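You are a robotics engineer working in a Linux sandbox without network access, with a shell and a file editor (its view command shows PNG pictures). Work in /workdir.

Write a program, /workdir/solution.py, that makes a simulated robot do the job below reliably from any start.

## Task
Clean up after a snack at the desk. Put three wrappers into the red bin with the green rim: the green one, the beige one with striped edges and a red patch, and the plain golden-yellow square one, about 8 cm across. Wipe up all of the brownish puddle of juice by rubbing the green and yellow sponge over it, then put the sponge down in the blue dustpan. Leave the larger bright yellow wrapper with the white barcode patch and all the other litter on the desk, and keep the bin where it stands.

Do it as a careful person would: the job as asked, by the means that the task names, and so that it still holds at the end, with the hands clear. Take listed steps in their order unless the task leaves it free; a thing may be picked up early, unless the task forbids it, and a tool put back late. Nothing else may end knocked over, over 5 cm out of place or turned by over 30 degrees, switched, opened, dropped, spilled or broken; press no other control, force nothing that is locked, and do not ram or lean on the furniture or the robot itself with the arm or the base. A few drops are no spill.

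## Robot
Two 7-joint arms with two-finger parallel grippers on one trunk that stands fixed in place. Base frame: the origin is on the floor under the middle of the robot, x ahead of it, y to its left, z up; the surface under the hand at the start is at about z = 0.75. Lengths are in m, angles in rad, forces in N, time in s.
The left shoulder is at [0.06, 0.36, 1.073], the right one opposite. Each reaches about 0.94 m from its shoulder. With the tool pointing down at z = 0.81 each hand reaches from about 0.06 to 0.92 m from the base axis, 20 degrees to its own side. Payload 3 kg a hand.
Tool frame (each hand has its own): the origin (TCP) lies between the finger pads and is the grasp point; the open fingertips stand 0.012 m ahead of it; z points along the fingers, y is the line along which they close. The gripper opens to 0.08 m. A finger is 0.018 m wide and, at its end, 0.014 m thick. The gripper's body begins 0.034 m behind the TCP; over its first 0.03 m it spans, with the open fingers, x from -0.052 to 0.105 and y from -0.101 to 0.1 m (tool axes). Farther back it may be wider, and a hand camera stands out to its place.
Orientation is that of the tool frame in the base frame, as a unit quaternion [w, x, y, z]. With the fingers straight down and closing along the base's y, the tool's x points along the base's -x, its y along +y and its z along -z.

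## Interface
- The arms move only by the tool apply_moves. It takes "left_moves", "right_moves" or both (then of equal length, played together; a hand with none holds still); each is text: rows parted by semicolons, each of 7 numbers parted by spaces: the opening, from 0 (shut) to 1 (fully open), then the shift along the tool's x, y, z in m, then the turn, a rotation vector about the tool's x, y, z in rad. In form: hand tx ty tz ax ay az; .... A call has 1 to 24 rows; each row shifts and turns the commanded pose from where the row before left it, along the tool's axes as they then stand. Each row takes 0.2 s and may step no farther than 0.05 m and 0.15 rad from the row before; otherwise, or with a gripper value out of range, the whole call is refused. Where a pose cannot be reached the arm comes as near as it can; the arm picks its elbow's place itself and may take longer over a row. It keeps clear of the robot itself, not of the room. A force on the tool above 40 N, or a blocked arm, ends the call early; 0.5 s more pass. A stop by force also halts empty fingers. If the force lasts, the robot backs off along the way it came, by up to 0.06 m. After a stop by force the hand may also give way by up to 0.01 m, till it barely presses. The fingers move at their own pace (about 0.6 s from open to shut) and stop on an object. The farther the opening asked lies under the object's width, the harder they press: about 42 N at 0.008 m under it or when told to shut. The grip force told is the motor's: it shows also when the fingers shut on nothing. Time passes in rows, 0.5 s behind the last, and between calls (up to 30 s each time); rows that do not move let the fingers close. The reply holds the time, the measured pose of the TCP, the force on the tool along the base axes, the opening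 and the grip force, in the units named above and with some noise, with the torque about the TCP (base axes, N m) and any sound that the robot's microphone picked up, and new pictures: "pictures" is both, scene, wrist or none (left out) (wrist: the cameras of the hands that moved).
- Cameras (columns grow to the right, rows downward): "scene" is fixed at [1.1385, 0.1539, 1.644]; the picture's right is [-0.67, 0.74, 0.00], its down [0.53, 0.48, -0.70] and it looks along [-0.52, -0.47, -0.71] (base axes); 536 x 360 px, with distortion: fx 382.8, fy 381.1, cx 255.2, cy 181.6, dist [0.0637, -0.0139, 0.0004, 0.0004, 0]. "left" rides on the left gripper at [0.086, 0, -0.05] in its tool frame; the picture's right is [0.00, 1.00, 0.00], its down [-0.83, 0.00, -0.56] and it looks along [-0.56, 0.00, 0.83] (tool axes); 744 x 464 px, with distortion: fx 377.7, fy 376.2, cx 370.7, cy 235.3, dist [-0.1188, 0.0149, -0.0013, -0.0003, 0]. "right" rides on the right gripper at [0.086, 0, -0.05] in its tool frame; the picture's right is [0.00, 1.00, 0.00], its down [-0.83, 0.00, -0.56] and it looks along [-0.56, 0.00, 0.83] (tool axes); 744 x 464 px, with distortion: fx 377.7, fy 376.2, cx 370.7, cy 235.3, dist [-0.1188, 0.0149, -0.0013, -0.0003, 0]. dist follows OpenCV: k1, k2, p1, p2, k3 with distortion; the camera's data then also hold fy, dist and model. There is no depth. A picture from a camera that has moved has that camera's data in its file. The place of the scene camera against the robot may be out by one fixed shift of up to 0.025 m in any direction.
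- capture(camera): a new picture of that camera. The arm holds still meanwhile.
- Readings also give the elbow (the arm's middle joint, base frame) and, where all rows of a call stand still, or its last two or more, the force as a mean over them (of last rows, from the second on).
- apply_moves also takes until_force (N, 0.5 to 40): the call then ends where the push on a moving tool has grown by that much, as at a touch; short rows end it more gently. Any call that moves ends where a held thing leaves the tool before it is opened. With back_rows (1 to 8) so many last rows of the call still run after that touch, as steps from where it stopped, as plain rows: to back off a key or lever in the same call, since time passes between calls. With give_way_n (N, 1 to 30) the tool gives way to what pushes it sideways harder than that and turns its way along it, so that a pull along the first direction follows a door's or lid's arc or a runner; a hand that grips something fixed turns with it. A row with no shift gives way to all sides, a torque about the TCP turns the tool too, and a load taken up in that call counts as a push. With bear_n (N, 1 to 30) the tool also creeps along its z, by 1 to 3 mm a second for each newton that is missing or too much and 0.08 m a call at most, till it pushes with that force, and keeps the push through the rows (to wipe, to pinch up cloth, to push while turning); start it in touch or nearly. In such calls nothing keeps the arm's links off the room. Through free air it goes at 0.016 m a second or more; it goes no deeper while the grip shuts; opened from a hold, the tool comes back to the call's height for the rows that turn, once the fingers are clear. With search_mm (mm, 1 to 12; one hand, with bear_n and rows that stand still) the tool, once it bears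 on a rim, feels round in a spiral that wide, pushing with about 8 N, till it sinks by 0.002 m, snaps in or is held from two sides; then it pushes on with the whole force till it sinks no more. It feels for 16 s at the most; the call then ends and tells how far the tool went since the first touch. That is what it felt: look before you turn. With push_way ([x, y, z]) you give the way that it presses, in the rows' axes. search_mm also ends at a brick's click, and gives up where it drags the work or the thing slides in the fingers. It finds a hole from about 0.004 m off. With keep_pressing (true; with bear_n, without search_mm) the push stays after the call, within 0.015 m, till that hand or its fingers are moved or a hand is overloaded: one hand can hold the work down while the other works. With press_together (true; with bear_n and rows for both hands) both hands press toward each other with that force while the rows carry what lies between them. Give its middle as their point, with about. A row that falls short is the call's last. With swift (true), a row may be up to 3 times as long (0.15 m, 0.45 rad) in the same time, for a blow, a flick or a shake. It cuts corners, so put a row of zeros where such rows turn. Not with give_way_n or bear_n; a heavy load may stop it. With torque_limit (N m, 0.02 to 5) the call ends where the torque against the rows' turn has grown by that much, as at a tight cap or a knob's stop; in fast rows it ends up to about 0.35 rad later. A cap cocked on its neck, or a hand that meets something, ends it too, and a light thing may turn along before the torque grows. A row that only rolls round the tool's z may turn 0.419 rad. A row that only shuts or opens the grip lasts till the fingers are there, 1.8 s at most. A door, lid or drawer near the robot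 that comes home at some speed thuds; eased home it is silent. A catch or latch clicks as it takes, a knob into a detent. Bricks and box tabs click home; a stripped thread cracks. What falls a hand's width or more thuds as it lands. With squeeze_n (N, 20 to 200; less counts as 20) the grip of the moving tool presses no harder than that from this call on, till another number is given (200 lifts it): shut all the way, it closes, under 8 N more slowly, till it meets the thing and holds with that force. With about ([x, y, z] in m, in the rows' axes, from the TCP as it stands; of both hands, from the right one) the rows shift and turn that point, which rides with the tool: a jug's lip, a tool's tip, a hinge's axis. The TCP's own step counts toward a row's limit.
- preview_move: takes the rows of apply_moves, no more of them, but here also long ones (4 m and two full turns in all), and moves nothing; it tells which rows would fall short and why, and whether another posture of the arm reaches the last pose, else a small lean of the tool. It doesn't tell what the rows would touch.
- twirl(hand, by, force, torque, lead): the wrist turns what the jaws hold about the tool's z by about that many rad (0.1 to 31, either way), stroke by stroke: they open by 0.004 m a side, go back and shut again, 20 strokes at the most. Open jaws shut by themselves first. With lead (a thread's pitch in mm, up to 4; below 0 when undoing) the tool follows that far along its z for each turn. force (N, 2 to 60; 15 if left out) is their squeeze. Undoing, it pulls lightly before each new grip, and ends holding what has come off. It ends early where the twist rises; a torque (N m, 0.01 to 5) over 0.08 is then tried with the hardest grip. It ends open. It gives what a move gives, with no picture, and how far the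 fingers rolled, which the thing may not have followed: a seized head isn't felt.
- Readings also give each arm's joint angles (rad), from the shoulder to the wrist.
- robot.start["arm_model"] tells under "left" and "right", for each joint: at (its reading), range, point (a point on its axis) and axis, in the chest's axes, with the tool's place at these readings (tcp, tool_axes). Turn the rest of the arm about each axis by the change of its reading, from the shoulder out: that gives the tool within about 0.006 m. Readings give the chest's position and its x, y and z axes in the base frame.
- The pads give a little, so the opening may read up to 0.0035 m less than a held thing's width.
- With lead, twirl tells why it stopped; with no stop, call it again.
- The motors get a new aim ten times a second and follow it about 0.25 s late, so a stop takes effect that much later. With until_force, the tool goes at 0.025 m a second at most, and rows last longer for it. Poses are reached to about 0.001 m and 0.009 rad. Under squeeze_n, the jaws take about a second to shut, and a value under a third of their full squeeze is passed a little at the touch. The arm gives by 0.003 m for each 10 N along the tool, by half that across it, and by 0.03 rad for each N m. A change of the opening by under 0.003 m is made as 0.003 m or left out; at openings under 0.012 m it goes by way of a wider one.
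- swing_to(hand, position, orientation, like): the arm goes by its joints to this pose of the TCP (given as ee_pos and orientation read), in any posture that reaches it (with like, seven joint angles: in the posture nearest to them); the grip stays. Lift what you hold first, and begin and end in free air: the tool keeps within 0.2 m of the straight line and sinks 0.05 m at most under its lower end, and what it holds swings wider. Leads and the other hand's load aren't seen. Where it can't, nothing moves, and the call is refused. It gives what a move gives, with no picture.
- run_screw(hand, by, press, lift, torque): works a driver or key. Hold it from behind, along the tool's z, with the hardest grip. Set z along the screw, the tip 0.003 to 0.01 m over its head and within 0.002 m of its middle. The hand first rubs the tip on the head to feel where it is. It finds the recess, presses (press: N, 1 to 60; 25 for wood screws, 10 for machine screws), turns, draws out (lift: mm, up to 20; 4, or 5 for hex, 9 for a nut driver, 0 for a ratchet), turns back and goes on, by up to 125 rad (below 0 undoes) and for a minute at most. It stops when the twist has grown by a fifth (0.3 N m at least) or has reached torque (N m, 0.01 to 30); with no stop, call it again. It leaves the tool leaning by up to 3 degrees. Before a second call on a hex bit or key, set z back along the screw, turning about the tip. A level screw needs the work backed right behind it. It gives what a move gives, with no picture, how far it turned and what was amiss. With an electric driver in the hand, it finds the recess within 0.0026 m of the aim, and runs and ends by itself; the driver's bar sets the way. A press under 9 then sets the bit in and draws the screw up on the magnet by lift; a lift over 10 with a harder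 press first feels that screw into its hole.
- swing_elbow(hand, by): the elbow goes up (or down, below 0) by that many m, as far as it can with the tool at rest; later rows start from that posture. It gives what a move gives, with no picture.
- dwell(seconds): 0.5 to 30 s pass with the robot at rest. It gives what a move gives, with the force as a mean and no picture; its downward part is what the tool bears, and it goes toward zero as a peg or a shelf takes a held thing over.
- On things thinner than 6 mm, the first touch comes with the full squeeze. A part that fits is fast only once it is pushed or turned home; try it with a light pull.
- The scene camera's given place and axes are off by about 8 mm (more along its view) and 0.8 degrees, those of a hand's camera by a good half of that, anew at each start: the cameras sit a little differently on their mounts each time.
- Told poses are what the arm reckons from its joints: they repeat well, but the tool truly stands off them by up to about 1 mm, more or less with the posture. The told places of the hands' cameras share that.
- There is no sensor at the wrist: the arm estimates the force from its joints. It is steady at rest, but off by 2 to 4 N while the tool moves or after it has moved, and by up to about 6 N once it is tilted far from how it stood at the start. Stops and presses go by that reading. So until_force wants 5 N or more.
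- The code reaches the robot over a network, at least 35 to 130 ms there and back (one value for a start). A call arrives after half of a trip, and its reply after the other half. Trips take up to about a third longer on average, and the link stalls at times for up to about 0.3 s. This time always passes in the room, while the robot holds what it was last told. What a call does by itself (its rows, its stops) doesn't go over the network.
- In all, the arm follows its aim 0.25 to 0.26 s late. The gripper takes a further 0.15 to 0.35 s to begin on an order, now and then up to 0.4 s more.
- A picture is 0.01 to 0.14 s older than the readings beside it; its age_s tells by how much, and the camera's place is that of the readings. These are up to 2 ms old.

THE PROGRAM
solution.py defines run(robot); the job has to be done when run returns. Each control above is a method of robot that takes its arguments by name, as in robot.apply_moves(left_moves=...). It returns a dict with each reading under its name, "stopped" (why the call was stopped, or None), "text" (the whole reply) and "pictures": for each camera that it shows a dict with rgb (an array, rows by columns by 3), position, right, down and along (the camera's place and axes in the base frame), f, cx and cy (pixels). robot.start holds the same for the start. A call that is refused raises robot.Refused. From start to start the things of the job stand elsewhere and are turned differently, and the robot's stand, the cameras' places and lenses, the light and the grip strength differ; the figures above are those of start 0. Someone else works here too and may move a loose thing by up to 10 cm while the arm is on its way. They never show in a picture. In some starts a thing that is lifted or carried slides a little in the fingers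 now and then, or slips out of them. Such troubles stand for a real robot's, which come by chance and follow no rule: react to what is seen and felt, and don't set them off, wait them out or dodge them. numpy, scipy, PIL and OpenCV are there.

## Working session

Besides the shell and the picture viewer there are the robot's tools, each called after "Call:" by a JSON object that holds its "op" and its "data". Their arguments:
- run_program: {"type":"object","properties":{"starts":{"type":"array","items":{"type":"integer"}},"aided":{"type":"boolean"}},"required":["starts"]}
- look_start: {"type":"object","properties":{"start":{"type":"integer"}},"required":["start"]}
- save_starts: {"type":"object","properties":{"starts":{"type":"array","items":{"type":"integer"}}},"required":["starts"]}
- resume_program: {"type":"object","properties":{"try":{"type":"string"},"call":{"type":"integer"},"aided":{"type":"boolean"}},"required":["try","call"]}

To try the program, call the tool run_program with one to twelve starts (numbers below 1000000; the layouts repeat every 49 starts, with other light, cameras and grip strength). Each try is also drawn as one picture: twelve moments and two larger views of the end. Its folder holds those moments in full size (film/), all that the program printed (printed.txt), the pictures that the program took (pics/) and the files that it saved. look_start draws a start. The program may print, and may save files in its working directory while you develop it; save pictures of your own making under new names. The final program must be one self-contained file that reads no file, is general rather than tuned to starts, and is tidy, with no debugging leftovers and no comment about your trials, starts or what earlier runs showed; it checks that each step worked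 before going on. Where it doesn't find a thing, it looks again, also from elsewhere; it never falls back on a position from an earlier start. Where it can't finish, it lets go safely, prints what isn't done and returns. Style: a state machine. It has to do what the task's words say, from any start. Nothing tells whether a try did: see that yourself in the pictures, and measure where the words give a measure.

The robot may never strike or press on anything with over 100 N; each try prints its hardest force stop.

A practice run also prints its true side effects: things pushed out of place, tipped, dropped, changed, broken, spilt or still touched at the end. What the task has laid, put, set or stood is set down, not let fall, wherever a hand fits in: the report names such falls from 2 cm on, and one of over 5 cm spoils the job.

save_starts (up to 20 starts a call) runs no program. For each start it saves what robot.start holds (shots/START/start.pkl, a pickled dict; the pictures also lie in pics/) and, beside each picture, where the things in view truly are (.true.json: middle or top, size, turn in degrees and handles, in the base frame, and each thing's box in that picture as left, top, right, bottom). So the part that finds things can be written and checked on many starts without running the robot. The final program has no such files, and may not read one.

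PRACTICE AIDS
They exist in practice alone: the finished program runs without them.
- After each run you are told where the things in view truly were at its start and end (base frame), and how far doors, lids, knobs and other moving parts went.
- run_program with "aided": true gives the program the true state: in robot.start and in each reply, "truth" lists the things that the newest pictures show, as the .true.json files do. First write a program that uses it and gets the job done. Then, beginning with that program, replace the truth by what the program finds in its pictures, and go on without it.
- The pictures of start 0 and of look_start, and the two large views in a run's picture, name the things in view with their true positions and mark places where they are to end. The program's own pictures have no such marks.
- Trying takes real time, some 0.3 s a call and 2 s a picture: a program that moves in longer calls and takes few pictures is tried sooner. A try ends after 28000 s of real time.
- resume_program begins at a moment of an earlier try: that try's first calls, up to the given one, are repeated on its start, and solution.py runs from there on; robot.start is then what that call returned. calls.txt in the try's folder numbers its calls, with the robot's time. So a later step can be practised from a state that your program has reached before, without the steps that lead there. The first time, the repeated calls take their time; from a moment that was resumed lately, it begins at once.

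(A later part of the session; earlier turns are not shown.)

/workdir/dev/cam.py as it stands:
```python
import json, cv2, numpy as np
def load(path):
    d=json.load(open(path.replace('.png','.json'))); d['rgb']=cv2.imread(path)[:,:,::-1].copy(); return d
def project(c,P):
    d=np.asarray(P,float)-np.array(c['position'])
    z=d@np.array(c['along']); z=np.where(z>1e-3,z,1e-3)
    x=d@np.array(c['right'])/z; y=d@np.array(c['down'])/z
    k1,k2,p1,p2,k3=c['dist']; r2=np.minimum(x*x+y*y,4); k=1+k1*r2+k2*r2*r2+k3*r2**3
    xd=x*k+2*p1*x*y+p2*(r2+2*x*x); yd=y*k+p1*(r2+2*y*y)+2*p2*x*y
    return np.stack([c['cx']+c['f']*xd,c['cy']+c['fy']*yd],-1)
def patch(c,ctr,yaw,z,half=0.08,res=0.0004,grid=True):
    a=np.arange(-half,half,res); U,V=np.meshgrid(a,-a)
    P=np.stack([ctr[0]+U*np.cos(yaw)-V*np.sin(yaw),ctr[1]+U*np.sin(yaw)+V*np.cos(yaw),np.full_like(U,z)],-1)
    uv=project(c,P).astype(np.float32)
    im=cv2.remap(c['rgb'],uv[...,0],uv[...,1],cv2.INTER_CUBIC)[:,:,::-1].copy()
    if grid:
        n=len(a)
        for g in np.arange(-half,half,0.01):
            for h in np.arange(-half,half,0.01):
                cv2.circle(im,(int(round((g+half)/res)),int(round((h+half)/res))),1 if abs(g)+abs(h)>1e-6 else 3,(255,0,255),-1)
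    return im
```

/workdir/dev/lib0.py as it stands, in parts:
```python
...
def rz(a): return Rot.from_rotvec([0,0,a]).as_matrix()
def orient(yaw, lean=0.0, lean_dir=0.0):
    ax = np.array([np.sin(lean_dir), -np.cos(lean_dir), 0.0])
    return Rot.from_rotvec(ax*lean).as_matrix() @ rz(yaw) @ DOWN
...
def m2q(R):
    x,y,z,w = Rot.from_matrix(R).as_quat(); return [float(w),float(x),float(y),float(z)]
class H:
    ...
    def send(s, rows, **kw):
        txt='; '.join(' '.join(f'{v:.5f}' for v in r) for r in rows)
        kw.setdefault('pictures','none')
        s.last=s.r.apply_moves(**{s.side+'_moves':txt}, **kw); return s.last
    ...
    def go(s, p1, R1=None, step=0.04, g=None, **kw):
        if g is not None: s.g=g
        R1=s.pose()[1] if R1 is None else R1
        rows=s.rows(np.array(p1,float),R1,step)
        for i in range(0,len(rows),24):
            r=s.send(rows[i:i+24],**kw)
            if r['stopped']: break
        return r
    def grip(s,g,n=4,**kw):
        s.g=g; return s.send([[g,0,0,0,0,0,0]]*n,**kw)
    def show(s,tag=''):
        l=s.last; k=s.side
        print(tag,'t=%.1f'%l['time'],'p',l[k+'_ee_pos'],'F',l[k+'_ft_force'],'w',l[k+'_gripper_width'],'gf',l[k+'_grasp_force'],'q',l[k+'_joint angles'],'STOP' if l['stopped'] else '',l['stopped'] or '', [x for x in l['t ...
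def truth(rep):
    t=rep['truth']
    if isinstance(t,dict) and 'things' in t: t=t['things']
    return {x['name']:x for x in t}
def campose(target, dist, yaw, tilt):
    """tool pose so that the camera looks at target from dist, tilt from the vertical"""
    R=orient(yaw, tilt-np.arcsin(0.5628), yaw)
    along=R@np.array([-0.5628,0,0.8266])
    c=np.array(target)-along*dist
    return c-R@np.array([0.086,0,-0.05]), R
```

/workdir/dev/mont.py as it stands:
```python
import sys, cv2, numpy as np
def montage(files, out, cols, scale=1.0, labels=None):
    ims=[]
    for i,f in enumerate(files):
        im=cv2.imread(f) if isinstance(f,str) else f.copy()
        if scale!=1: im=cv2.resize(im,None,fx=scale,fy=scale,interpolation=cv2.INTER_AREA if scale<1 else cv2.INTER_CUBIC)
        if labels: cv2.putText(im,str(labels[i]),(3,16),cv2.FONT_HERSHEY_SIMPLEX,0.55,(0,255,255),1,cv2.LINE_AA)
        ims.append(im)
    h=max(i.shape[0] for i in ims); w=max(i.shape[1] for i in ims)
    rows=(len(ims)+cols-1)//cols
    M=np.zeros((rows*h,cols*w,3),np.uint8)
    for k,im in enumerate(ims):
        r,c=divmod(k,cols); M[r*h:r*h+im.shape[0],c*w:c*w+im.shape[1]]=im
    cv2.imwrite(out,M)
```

View /workdir/view/a.png

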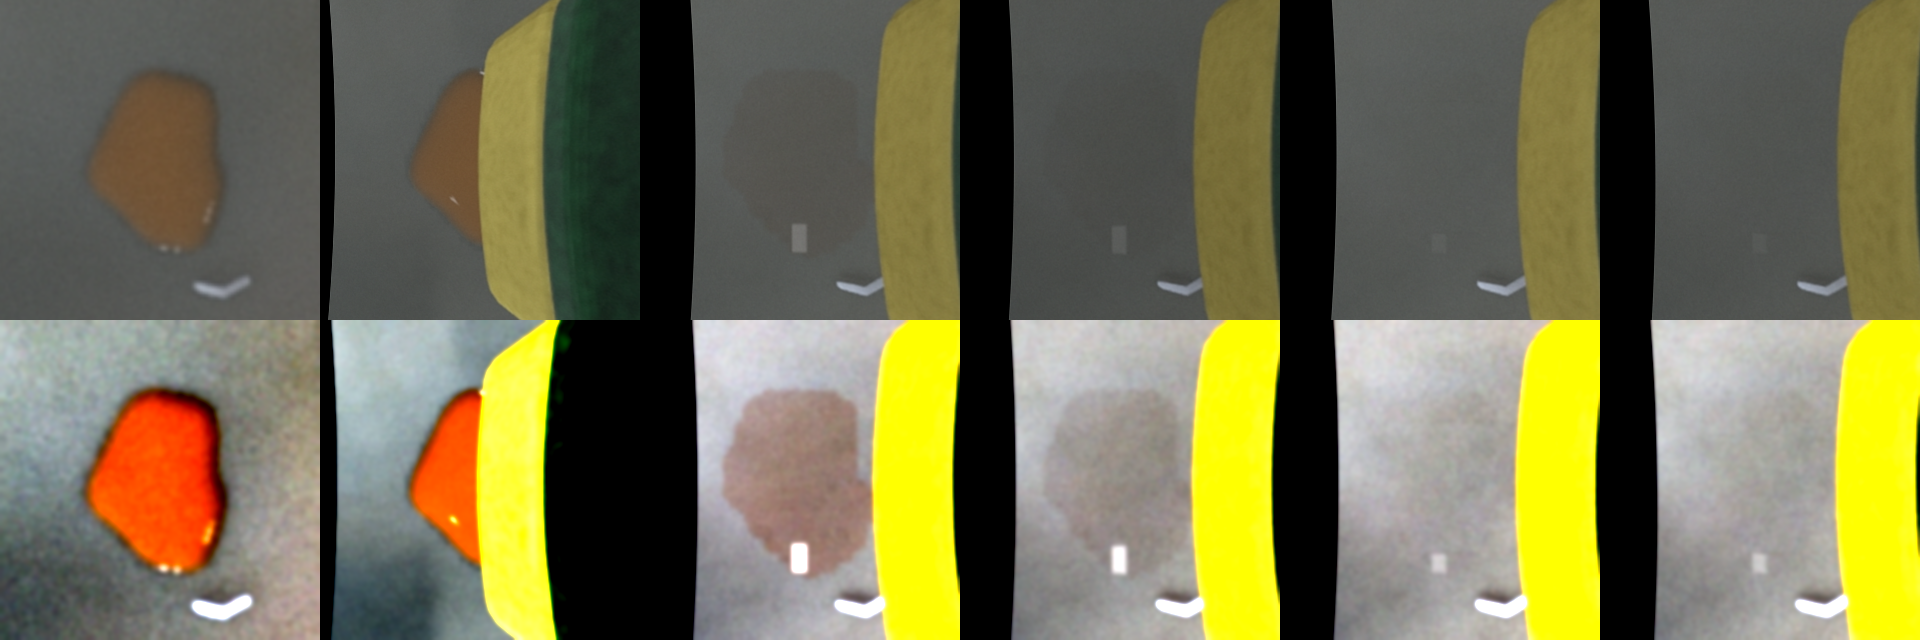

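```bash
cd /workdir; cat > dev/e4.py <<'EOF'
def yaw_of(t):
    if 'yaw' in t: return np.radians(t['yaw'])
    C=np.array(t['corners']); e=max([C[1]-C[0],C[2]-C[1]],key=lambda v:np.linalg.norm(v[:2])); return np.arctan2(e[1],e[0])
def run(robot):
    T=truth(robot.start)
    h=H(robot,'left'); l=H(robot,'right')
    n='cake wrapper'
    c=np.array(T[n]['centre'])
    h.go([c[0]-0.05,c[1],1.05],orient(-0.5)); r=h.go([c[0]-0.02,c[1],0.85],pictures='wrist')
    for off,dy,dx,lean,F in [(0,0.008,0,0,4),(0,0.015,0,0,4),(30,0,0,0,4),(60,0,0,0,4),(90,0,0,0,4),(90,0,0,0,10),(90,0,0,0,0),(90,0,0.02,25,4),(90,0,0,40,4),(45,0,0,25,4),(120,0,0,25,4),(90,0.03,0,25,4)]:
        t=truth(r)[n]; c=np.array(t['centre']); w=yaw_of(t)
        yaw=(w+np.radians(off)+0.6+np.pi/2)%np.pi-np.pi/2-0.6
        c=c+rz(yaw)@[-dx,dy,0]
        R=orient(yaw,np.radians(lean),yaw)
        print('---',off,dy,dx,lean,F,'wyaw %.0f yaw %.0f'%(np.degrees(w),np.degrees(yaw)),t['centre'])
        h.go([c[0],c[1],0.80],R); h.go([c[0],c[1],0.776],R)
        h.go([c[0],c[1],0.755],R,step=0.004,until_force=5); print(' touch',h.last['left_ee_pos'],h.last['left_ft_force'])
        h.g=0
        if F: r=h.send([[0,0,0,0,0,0,0]]*6,bear_n=F,squeeze_n=20)
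        else: r=h.send([[0,0,0,0,0,0,0]]*6,squeeze_n=20)
        print(' shut',r['left_ee_pos'],r['left_ft_force'],r['left_gripper_width'],r['left_grasp_force'],r['stopped'])
        r=h.go([c[0],c[1],0.81],R,step=0.02,pictures='wrist'); print(' lift',r['left_gripper_width'],r['left_grasp_force'],truth(r).get(n,{}).get('centre'),r['stopped'])
        h.go([0.66,-0.01,0.80],R); h.go([0.66,-0.01,0.775],R); h.grip(1,4); r=h.go([0.64,-0.01,0.85],R,pictures='wrist')
EOF
cat dev/lib0.py dev/e4.py > solution.py
```

```text
(no output)
```

Call:
{"op": "run_program", "data": {"starts": [1], "aided": true}}

```text
start 1: the program ran to its end; ended at 186 s after 110 calls; force stops 0; side effects: sponge was laid on the spill, not wiped over it; picture: runs/008_start1/film.png
truly, at the start (base frame, m): toffee wrapper middle [0.271, -0.08, 0.757], turned 16.0 degrees; red bin middle [0.68, -0.25, 0.849], turned -90.0 degrees; pea snack wrapper middle [0.482, -0.065, 0.755], turned 86.0 degrees; cake wrapper middle [0.659, 0.016, 0.754], turned 88.0 degrees; sponge middle [0.509, -0.197, 0.766]; desk dustpan middle [0.84, -0.544, 0.778], turned -114.0 degrees; green bin ring middle [0.68, -0.25, 0.938], turned -90.0 degrees; wafer wrapper middle [0.42, -0.393, 0.756], turned -39.0 degrees
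truly, at the end (base frame, m): red bin middle [0.68, -0.25, 0.849], turned -90.0 degrees; pea snack wrapper middle [0.482, -0.065, 0.755], turned 86.0 degrees; cake wrapper middle [0.658, -0.026, 0.756]; sponge middle [0.509, -0.197, 0.766], turned 107.0 degrees; desk dustpan middle [0.84, -0.544, 0.778], turned -114.0 degrees; green bin ring middle [0.68, -0.25, 0.938], turned -90.0 degrees; cupcake bottle middle [0.928, -0.084, 0.835], turned -90.0 degrees; cupcake lid middle [0.927, -0.084, 0.87], turned -90.0 degrees; pink star cap middle [0.928, -0.084, 0.994], turned -90.0 degrees; wafer wrapper middle [0.42, -0.393, 0.756], turned -39.0 degrees
shut [0.6675, 0.0157, 0.7642] [1.4, -0.4, 5.5] 0.0016 19.6 None
 lift 0.0016 19.6 [0.666, 0.017, 0.801] None
--- 0 0.015 0 0 4 wyaw -94 yaw -94 [0.649, -0.006, 0.756]
 touch [0.665, -0.0067, 0.7642] [-0.5, 0.6, 1.3]
 shut [0.6648, -0.0071, 0.7641] [0.2, 0.4, 4.4] 0.0016 19.3 None
 lift 0.0016 19.4 [0.663, -0.006, 0.802] None
--- 30 0 0 0 4 wyaw -96 yaw -66 [0.648, -0.008, 0.756]
 touch [0.6478, -0.0082, 0.7643] [-0.5, -0.6, 2.0]
 shut [0.6482, -0.0078, 0.7643] [-1.5, 0.8, 3.6] 0.0016 20.1 None
 lift 0.0015 20.2 [0.648, -0.008, 0.799] None
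--- 60 0 0 0 4 wyaw -96 yaw -36 [0.662, -0.01, 0.755]
 touch [0.6622, -0.0099, 0.7645] [3.0, 0.1, 1.5]
 shut [0.6627, -0.0097, 0.7644] [3.8, -0.8, 3.9] 0.0016 19.3 None
 lift 0.0016 19.1 [0.661, -0.012, 0.794] None
--- 90 0 0 0 4 wyaw -97 yaw -7 [0.66, -0.009, 0.754]
 touch [0.6599, -0.0089, 0.7647] [-1.1, -0.1, -0.5]
 shut [0.6604, -0.0094, 0.7645] [-1.2, 0.4, 3.8] 0.0016 19.4 None
 lift 0.0016 19.7 [0.659, -0.007, 0.797] None
--- 90 0 0 0 10 wyaw -101 yaw -11 [0.66, -0.003, 0.755]
 touch [0.6607, -0.0037, 0.7645] [-0.8, 0.5, -0.7]
 shut [0.6609, -0.0045, 0.7642] [-0.9, 1.4, 10.2] 0.0016 19.4 None
 lift 0.0016 19.2 [0.659, 0.0, 0.794] None
--- 90 0 0 0 0 wyaw -102 yaw -12 [0.66, -0.015, 0.756]
 touch [0.6604, -0.0151, 0.7644] [0.3, 0.4, -0.1]
 shut [0.6597, -0.0145, 0.7648] [0.4, -0.4, 2.0] 0.0016 19.9 None
 lift 0.0016 19.7 [0.66, -0.012, 0.802] None
--- 90 0 0.02 25 4 wyaw -104 yaw -14 [0.66, -0.013, 0.756]
 touch [0.6401, -0.0083, 0.7665] [-1.8, -1.0, 0.0]
 shut [0.6411, -0.0082, 0.7665] [-0.2, -0.7, 4.0] 0.0016 19.6 None
 lift 0.0016 19.2 [0.659, -0.01, 0.796] None
--- 90 0 0 40 4 wyaw -103 yaw -13 [0.687, -0.001, 0.757]
 touch [0.6867, -0.0007, 0.7743] [-0.7, 0.9, 0.5]
 shut [0.6884, -0.0018, 0.7738] [-1.6, 1.5, 3.9] 0.0006 38.6 None
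 lift 0.0007 39.1 [0.686, 0.002, 0.784] None
--- 45 0 0 25 4 wyaw -114 yaw -69 [0.66, -0.002, 0.756]
 touch [0.6607, -0.0018, 0.7664] [-1.4, -0.9, 0.4]
 shut [0.6611, -0.0029, 0.7662] [-1.8, -0.3, 4.2] 0.0016 19.6 None
 lift 0.0016 19.2 [0.662, -0.001, 0.801] None
--- 120 0 0 25 4 wyaw -111 yaw 9 [0.656, -0.014, 0.755]
 touch [0.6562, -0.0143, 0.7666] [1.4, 0.4, 4.0]
 shut [0.6564, -0.0141, 0.7667] [0.6, 0.8, 4.7] 0.0016 19.6 None
 lift 0.0016 19.2 [0.654, -0.009, 0.789] None
--- 90 0.03 0 25 4 wyaw 92 yaw 2 [0.656, -0.015, 0.755]
 touch [0.6546, 0.0147, 0.7664] [0.1, 0.9, 1.8]
 shut [0.6553, 0.0153, 0.7662] [-0.7, 0.5, 3.7] 0.0016 22.8 None
 lift 0.0015 22.9 [0.655, 0.008, 0.788] None
```

```bash
cd /workdir; python3 - <<'EOF'
import sys,glob; sys.path.insert(0,'dev')
from mont import *
f=sorted(glob.glob('runs/008_start1/pics/*left.png'))[2::2]
print(len(f))
montage(f,'view/a.png',6,0.36,[x[-12:-9] for x in f])
im=cv2.imread('shots/4/pics/000_scene.png')[:200,20:300]
im2=cv2.imread('shots/7/pics/000_scene.png')[:200,256:536]
im3=cv2.imread('shots/6/pics/000_scene.png')[:200,256:536]
montage([im,im2,im3],'view/b.png',3,2)
EOF
```

```text
12
```

View /workdir/view/a.png

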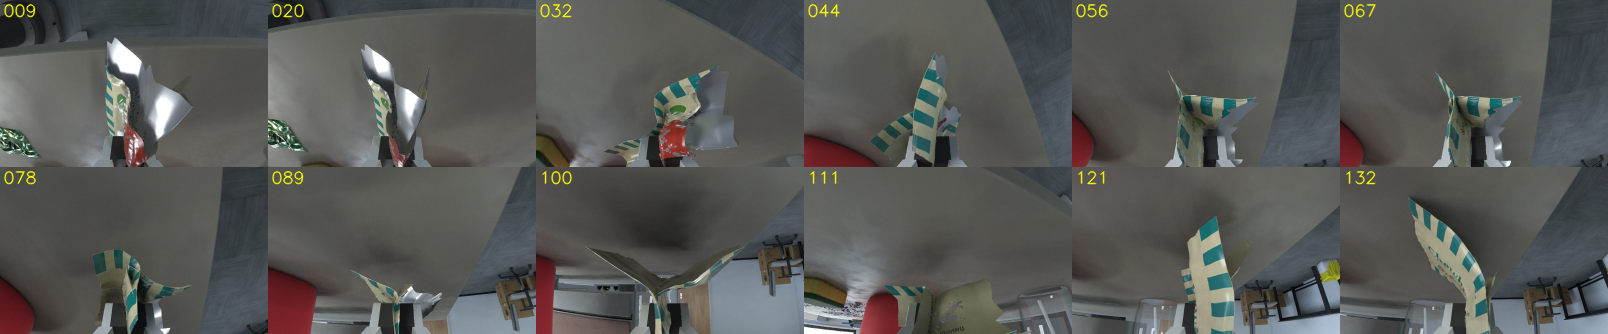

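View /workdir/view/b.png

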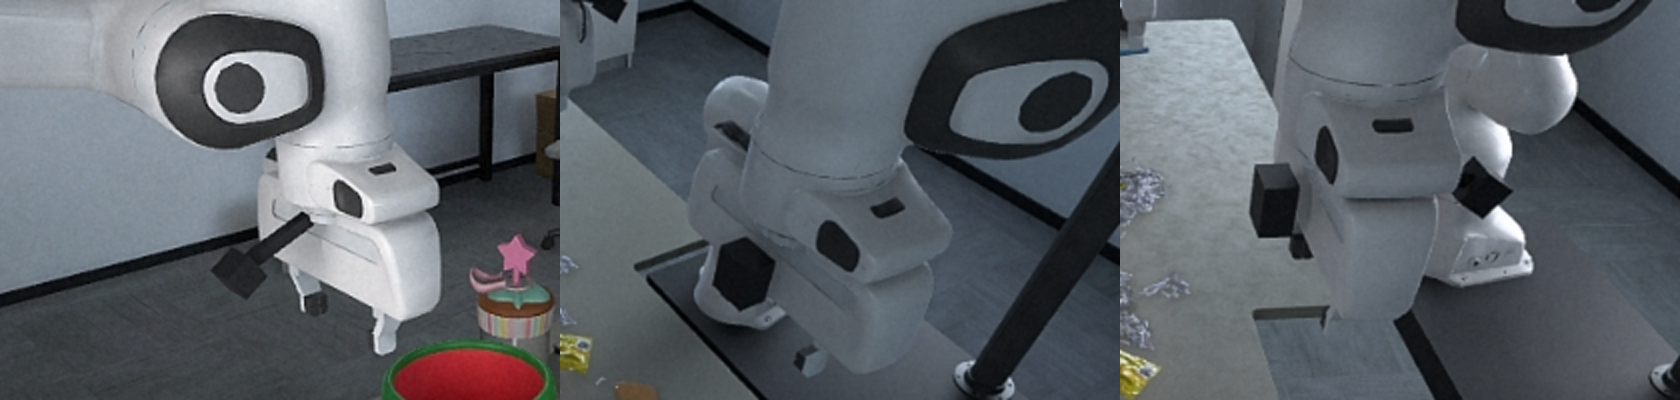

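```bash
cd /workdir; cat shots/4/pics/000_scene.json; cat > dev/e5.py <<'EOF'
def run(robot):
    T=truth(robot.start)
    h=H(robot,'right'); l=H(robot,'left')
    l.go([0.35,0.40,1.2]); h.last=l.last
    sc=robot.start['pictures']['scene']
    C=sc['position']; print(C, sc['along'])
    a=sc['along'].copy(); a[2]=0; a/=np.linalg.norm(a); az=np.arctan2(a[1],a[0])
    P=C+sc['along']*0.42; P[2]=max(P[2]-0.05,1.0)
    for yaw in (az-np.pi/2,az,az+np.pi/2):
        try:
            h.last=robot.swing_to(hand='right',position=[float(v) for v in P],orientation=m2q(orient(yaw))); h.show('swing %.2f'%yaw)
        except robot.Refused as e: print('refused',e); continue
        r=robot.capture(camera='scene'); print(h.last['right_orientation'])
        pickle.dump({k:v for k,v in h.last.items() if k!='pictures'},open('hand_%d.pkl'%round(np.degrees(yaw-az)),'wb'))
    for cam,tgt in [([0.45,-0.3,1.3],[0.6,-0.3,0.75]),([0.5,-0.55,1.15],[0.86,-0.53,0.75]),([0.7,-0.5,1.12],[0.86,-0.53,0.75]),([0.55,-0.3,1.3],[1.0,-0.3,1.0]),([0.45,-0.3,1.05],[1.0,-0.3,1.05]),([0.6,-0.75,1.05],[0.86,-0.53,0.75]),([0.6,-0.1,1.25],[0.9,-0.1,0.9])]:
        d=np.array(tgt)-cam; p,R=campose(tgt,np.linalg.norm(d),np.arctan2(d[1],d[0]),np.arctan2(np.hypot(d[0],d[1]),-d[2]))
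        try:
            h.last=robot.swing_to(hand='right',position=[float(v) for v in p],orientation=m2q(R),like=[0,0.2,0,1.8,0,1.2,0]); h.show('swing')
        except robot.Refused as e: print('refused',e); continue
        robot.capture(camera='right')
    print(h.last['text'])
    r=robot.preview_move(right_moves='1 -0.4 0 0.1 0 0 0'); print(r['text'])
EOF
cat dev/lib0.py dev/e5.py > solution.py
```

```text
{"position": [0.0016, -1.0405, 1.553], "right": [0.7418, -0.6707, 0.0], "down": [-0.3191, -0.353, -0.8795], "along": [0.5899, 0.6524, -0.4759], "f": 487.1, "cx": 255.2, "cy": 181.6, "fy": 484.9, "dist": [0.0637, -0.0139, 0.0004, 0.0004, 0], "model": "radial", "age_s": 0.028}
```

Call:
{"op": "run_program", "data": {"starts": [4], "aided": true}}

```text
start 4: the program ran to its end; ended at 32 s after 22 calls; force stops 0; side effects: sponge was laid on the spill, not wiped over it; picture: runs/009_start4/film.png
truly, at the start (base frame, m): toffee wrapper middle [0.297, -0.1, 0.757], turned 31.0 degrees; red bin middle [0.73, -0.25, 0.849], turned -90.0 degrees; pea snack wrapper middle [0.516, -0.063, 0.755], turned -134.0 degrees; cake wrapper middle [0.703, -0.065, 0.754], turned 170.0 degrees; sponge middle [0.538, -0.186, 0.766]; desk dustpan middle [0.856, -0.528, 0.778], turned 56.0 degrees; green bin ring middle [0.73, -0.25, 0.938], turned -90.0 degrees; wafer wrapper middle [0.47, -0.393, 0.756], turned -39.0 degrees
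truly, at the end (base frame, m): toffee wrapper middle [0.297, -0.1, 0.757], turned 31.0 degrees; red bin middle [0.73, -0.25, 0.849], turned -90.0 degrees; pea snack wrapper middle [0.516, -0.063, 0.755], turned -134.0 degrees; cake wrapper middle [0.703, -0.065, 0.754], turned 170.0 degrees; sponge middle [0.538, -0.186, 0.766]; desk dustpan middle [0.856, -0.528, 0.778], turned 56.0 degrees; green bin ring middle [0.73, -0.25, 0.938], turned -90.0 degrees; pink star cap middle [0.978, -0.084, 0.994], turned -90.0 degrees; cupcake lid middle [0.977, -0.084, 0.87], turned -90.0 degrees
[ 0.0016 -1.0405  1.553 ] [ 0.5899  0.6524 -0.4759]
swing -0.74 t=4.4 p [0.2485, -0.7675, 1.3032] F [-0.2, 0.7, -1.1] w 0.08 gf 0.1 q [-0.641, -0.335, -0.393, 1.798, -0.119, 1.655, -0.29]   []
[0.002, 0.359, 0.933, 0.004]
swing 0.84 t=6.9 p [0.2493, -0.7665, 1.3031] F [-0.3, -0.5, 0.5] w 0.08 gf 0.1 q [0.279, -0.703, -0.901, 1.766, -0.552, 1.817, -1.478]   []
[0.0, -0.408, 0.913, -0.001]
swing 2.41 t=9.9 p [0.2493, -0.7666, 1.3032] F [-0.6, -0.3, 0.5] w 0.08 gf 0.2 q [0.358, -0.768, -0.911, 1.758, -0.609, 1.857, -2.991]   []
[0.0, 0.933, -0.36, 0.002]
swing t=15.0 p [0.5153, -0.2998, 1.225] F [-0.3, -1.1, 0.3] w 0.08 gf 0.1 q [0.269, -0.091, -0.147, 1.733, 0.024, 1.827, 0.129]   []
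swing t=17.0 p [0.5917, -0.5452, 1.1121] F [-1.3, 0.1, 1.4] w 0.08 gf 0.0 q [0.04, -0.052, -0.386, 2.051, 0.044, 1.018, -0.424]   []
swing t=20.0 p [0.7743, -0.5137, 1.0555] F [0.6, -2.4, 0.7] w 0.08 gf 0.1 q [-0.218, 0.867, 0.017, 0.759, -0.017, 1.7, -0.023]   []
swing t=22.6 p [0.6486, -0.2996, 1.286] F [-2.1, 0.6, 0.7] w 0.08 gf 0.0 q [-0.019, -0.126, 0.122, 1.785, -0.026, 1.096, 0.112]   []
swing t=25.4 p [0.5392, -0.3005, 1.0926] F [-2.0, 3.2, 0.5] w 0.08 gf 0.1 q [-0.143, -0.36, 0.386, 2.847, 0.33, -0.332, -0.077]   []
swing t=28.3 p [0.6728, -0.6886, 1.0229] F [-2.4, 0.5, 0.7] w 0.08 gf 0.1 q [-1.134, 0.56, 0.728, 1.602, -0.154, 1.011, -1.131]   []
swing t=31.8 p [0.6909, -0.0994, 1.21] F [-0.3, -0.2, 0.6] w 0.08 gf 0.1 q [0.443, 0.354, -0.051, 1.26, -0.024, 1.426, 0.4]   []
time: 31.8
left_ee_pos: [0.3497, 0.4002, 1.1995]
left_orientation: [0.0, 0.0, 1.0, 0.0]
left_ft_force: [-0.4, 0.1, -0.2]
left_wrist_torque: [-0.03, -0.06, -0.08]
left_gripper_width: 0.08
left_grasp_force: 0.1
left_joint angles: [0.274, -0.892, -0.267, 2.464, -0.208, 1.552, 0.108]
left_elbow: [-0.123, 0.4341, 1.333]
right_ee_pos: [0.6909, -0.0994, 1.21]
right_orientation: [0.056, 0.0, 0.998, 0.0]
right_ft_force: [-0.3, -0.2, 0.6]
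right_wrist_torque: [0.05, -0.01, -0.01]
right_gripper_width: 0.08
right_grasp_force: 0.1
right_joint angles: [0.443, 0.354, -0.051, 1.26, -0.024, 1.426, 0.4]
right_elbow: [0.2312, -0.2839, 1.341]
chest position: [-0.0003, -0.0, 1.073]
chest axes: [[1.0, 0.0001, 0.0], [-0.0001, 1.0, 0.0], [0.0, 0.0, 1.0]]
right hand would fall short: row 1 (row 1: the arm is stretched; short by 0.337 m and 0.0 rad; no clear posture reaches the last pose from here)
```

```bash
cd /workdir; ls runs/009_start4 runs/009_start4/pics; python3 - <<'EOF'
import sys,glob; sys.path.insert(0,'dev')
from mont import *
f=sorted(glob.glob('runs/009_start4/pics/*scene.png'))[1:]
montage(f,'view/a.png',3,1.2,[x[-13:-10] for x in f])
f=sorted(glob.glob('runs/009_start4/pics/*right.png'))[1:]
montage(f,'view/b.png',3,0.85,[x[-13:-10] for x in f])
EOF
```

```text
runs/009_start4:
calls.txt
film
film.png
hand_-90.pkl
hand_0.pkl
hand_90.pkl
pics
printed.txt
solution.py

runs/009_start4/pics:
000_left.json
000_left.png
000_right.json
000_right.png
000_scene.json
000_scene.png
003_scene.json
003_scene.png
005_scene.json
005_scene.png
007_scene.json
007_scene.png
009_right.json
009_right.png
012_right.json
012_right.png
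014_right.json
014_right.png
017_right.json
017_right.png
019_right.json
019_right.png
022_right.json
022_right.png
024_right.json
024_right.png
```

View /workdir/view/a.png

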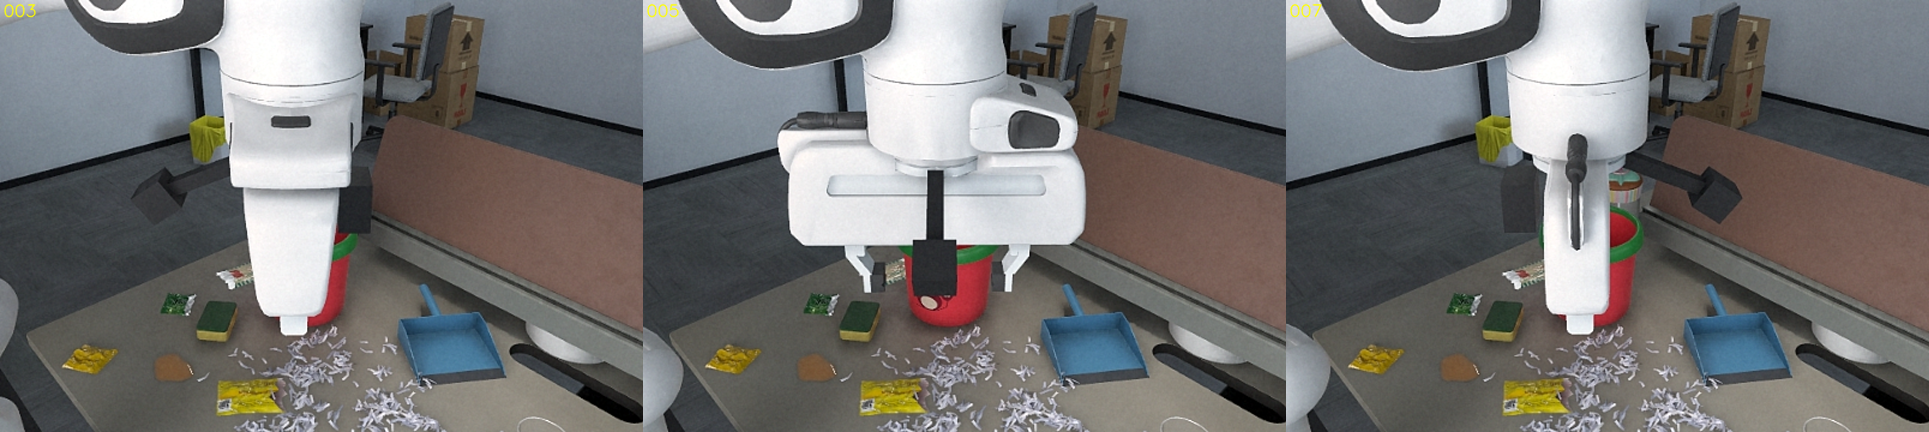

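View /workdir/view/b.png

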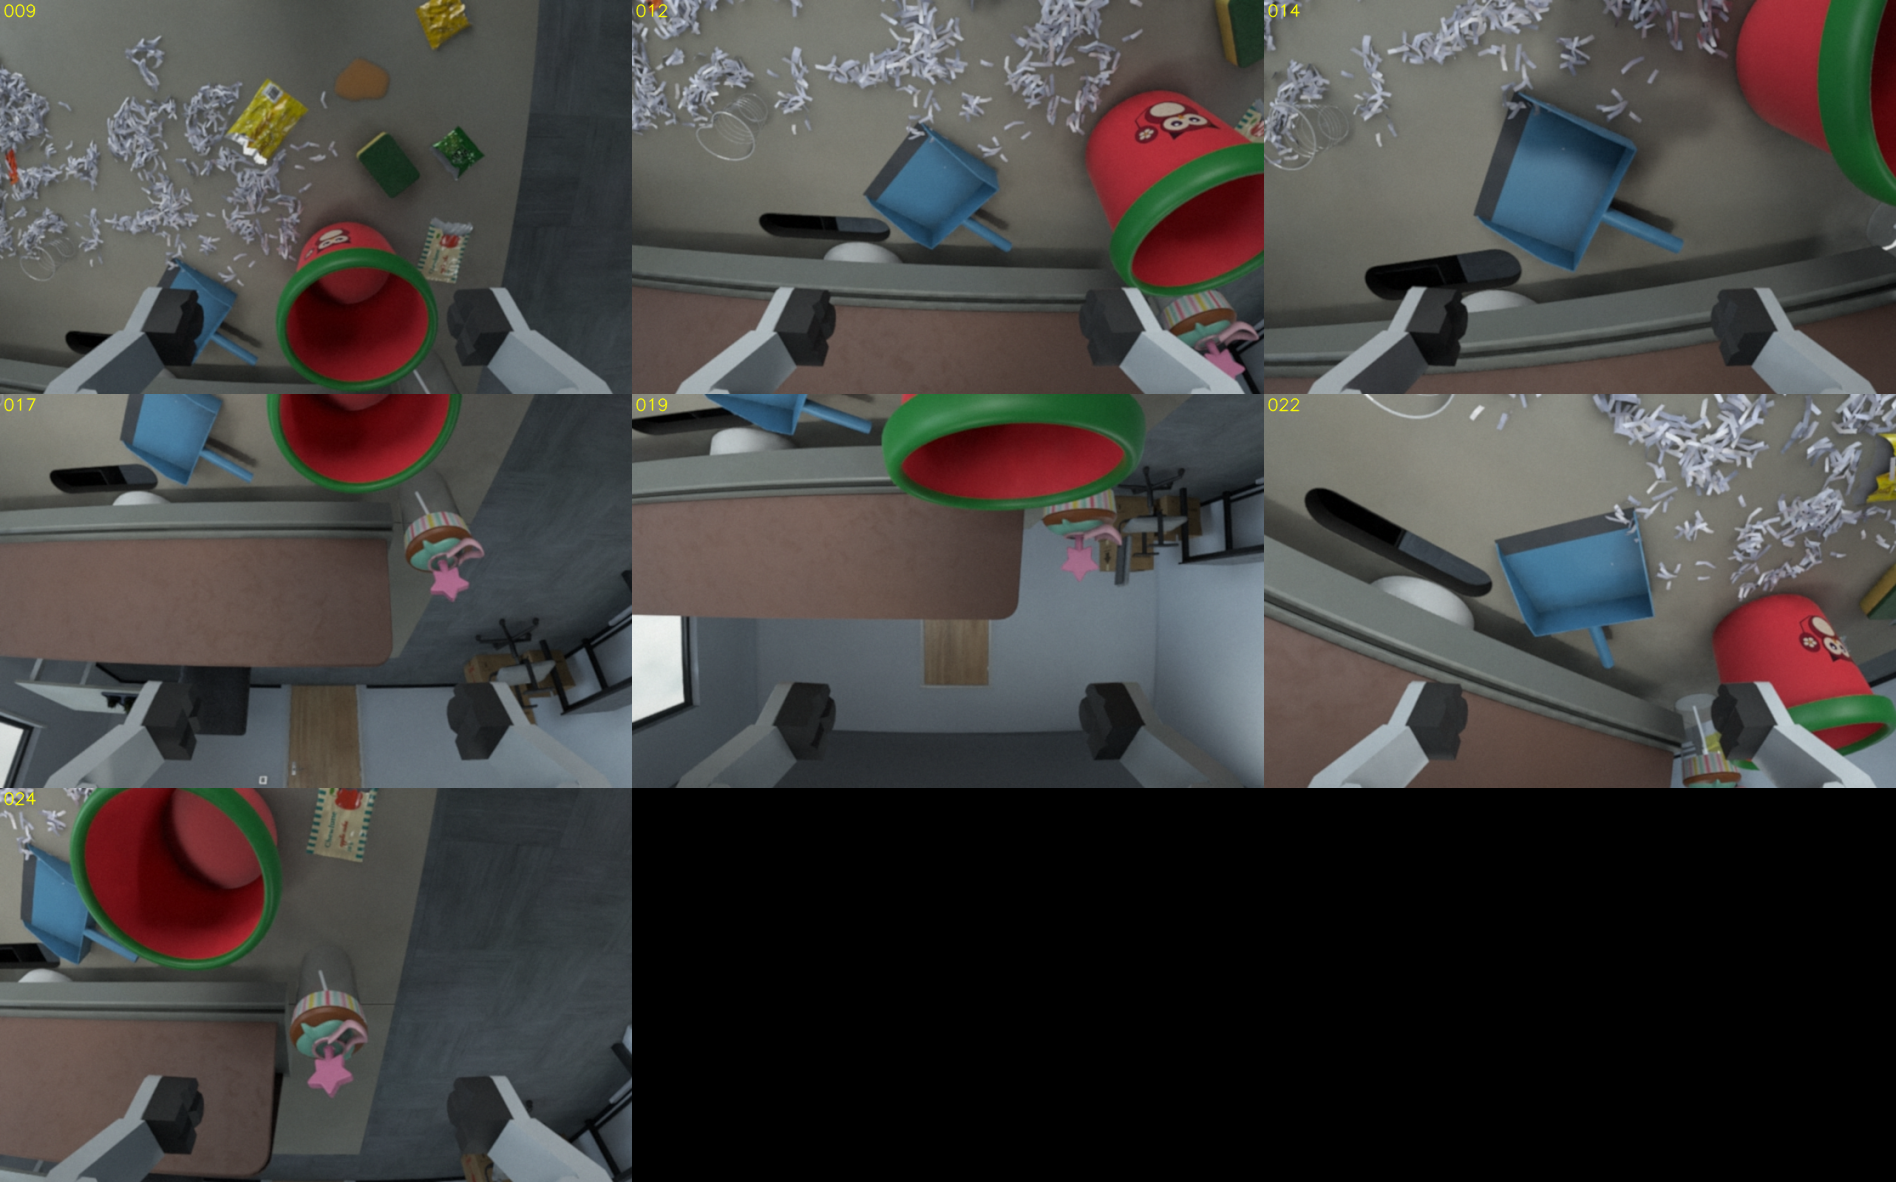

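```bash
cd /workdir; cat >> dev/cam.py <<'EOF'
def rays(c,uv):
    K=np.array([[c['f'],0,c['cx']],[0,c['fy'],c['cy']],[0,0,1]])
    n=cv2.undistortPoints(np.array(uv,float).reshape(-1,1,2),K,np.array(c['dist'],float)).reshape(-1,2)
    d=n[:,:1]*np.array(c['right'])+n[:,1:]*np.array(c['down'])+np.array(c['along'])
    return d/np.linalg.norm(d,axis=1,keepdims=True)
def tri(obs,axes=(0,1,2)):
    A=0;b=0
    for c,uv in obs:
        d=rays(c,[uv])[0][list(axes)]; d/=np.linalg.norm(d); M=np.eye(len(axes))-np.outer(d,d); A=A+M; b=b+M@np.array(c['position'])[list(axes)]
    return np.linalg.solve(A,b)
EOF
python3 - <<'EOF'
import sys,pickle; sys.path.insert(0,'dev')
from mont import *; from cam import *
from scipy.spatial.transform import Rotation as Rot
P='runs/009_start4/pics/%03d_right.png'
V={k:load(P%k) for k in (9,12,14,17,19,22,24)}
for name,o in dict(edge=[(12,372,309),(14,372,333),(17,372,127),(19,250,63),(24,200,228)],groove=[(12,372,345),(14,372,370),(17,372,160),(19,250,107),(24,200,255)],board=[(12,372,361),(14,372,394),(17,372,172),(19,250,118),(24,200,273)],top=[(17,372,320),(19,372,265),(24,200,452)]).items():
    print(name,tri([(V[k],(u,v)) for k,u,v in o],(0,2)))
print('railend',tri([(V[17],(388/.85,108/.85)),(V[24],(287/.85,196/.85))]))
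print('star',tri([(V[17],(449/.85,188/.85)),(V[24],(330/.85,288/.85)),(V[19],(446/.85,167/.85))]))
# dustpan wire model
def pan(x0,x1,w,h,hl,hz,h0):
    L=[]
    for s in (-1,1):
        L+=[[(x0,s*w,0),(x1,s*w,0)],[(x1,s*w,0),(x1,s*w,h)],[(x1,s*w,h),(x0,s*w,h0)]]
    L+=[[(x0,-w,0),(x0,w,0)],[(x1,-w,h),(x1,w,h)],[(x1,0,hz),(hl,0,hz)]]
    return np.array(L)
ims=[]
for k in (12,14,22):
    c=V[k]; im=cv2.resize(c['rgb'][:,:,::-1],None,fx=3,fy=3,interpolation=cv2.INTER_CUBIC)
    L=pan(-0.123,0.013,0.085,0.055,0.123,0.044,0.005)@Rot.from_euler('z',56,degrees=True).as_matrix().T+[0.856,-0.528,0.75]
    uv=(project(c,L)+0.5)*3-0.5
    for a,b in uv: cv2.line(im,tuple(np.int32(a)),tuple(np.int32(b)),(0,0,255),1)
    m=uv.reshape(-1,2).mean(0).astype(int); ims.append(im[m[1]-300:m[1]+330,m[0]-280:m[0]+380])
montage(ims,'view/a.png',3)
# hand
ims=[]
for k,nm in ((3,'-90'),(5,'0'),(7,'90')):
    c=load('runs/009_start4/pics/%03d_scene.png'%k); d=pickle.load(open(f'runs/009_start4/hand_{nm}.pkl','rb'))
    q=d['right_orientation']; R=Rot.from_quat([q[1],q[2],q[3],q[0]]).as_matrix(); p=np.array(d['right_ee_pos'])
    a=np.arange(-0.13,0.13,0.0005); U,W=np.meshgrid(a,np.arange(-0.2,0.04,0.0005))
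    T=np.stack([U*(k!=5),U*(k==5),W],-1)@R.T+p
    uv=project(c,T).astype(np.float32); im=cv2.remap(c['rgb'],uv[...,0],uv[...,1],cv2.INTER_CUBIC)[:,:,::-1].copy()
    for g in range(0,520,20):
        for h in range(0,480,20): cv2.circle(im,(g,h),3 if (g,h)==(260,400) else 1,(255,0,255),-1)
    ims.append(im)
montage(ims,'view/b.png',3)
EOF
```

```text
edge [0.95694354 0.80767322]
groove [0.95725718 0.8708947 ]
board [0.98073892 0.87943537]
top [1.07899005 1.09865473]
railend [ 0.97962505 -0.15137007  0.79277246]
star [ 0.97714583 -0.07821213  0.99442073]
```

View /workdir/view/a.png

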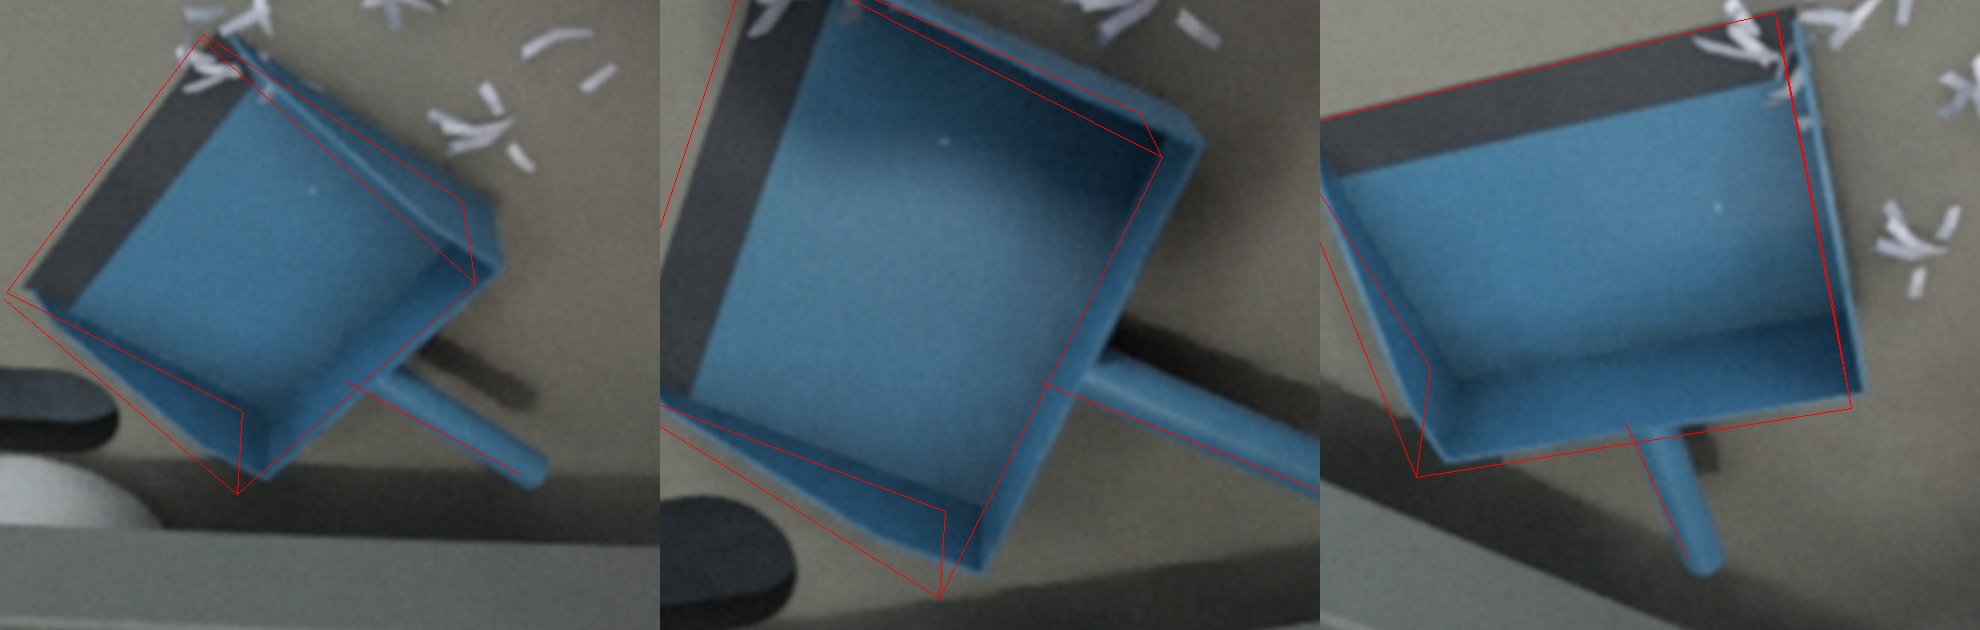

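View /workdir/view/b.png

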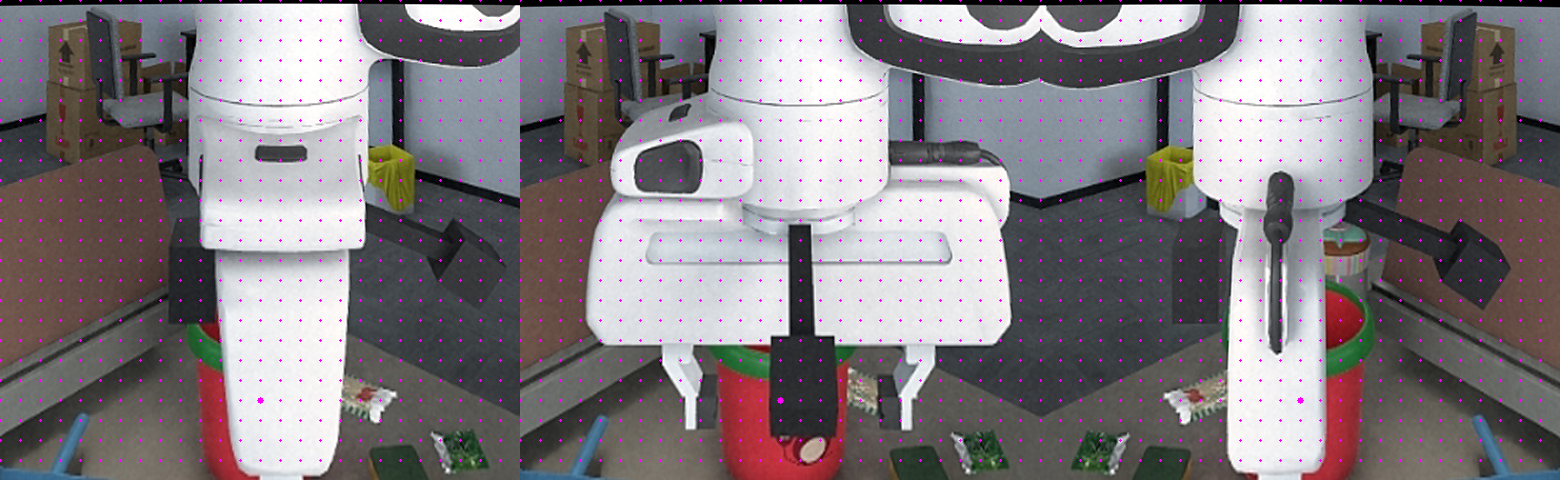

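```bash
cd /workdir; python3 - <<'EOF'
import sys,glob,os; sys.path.insert(0,'dev')
from mont import *
S=sorted(map(int,os.listdir('shots')))[9:]
montage([f'shots/{s}/pics/000_right.png' for s in S[:49]],'view/a.png',7,0.37,S)
EOF
```

```text
(no output)
```

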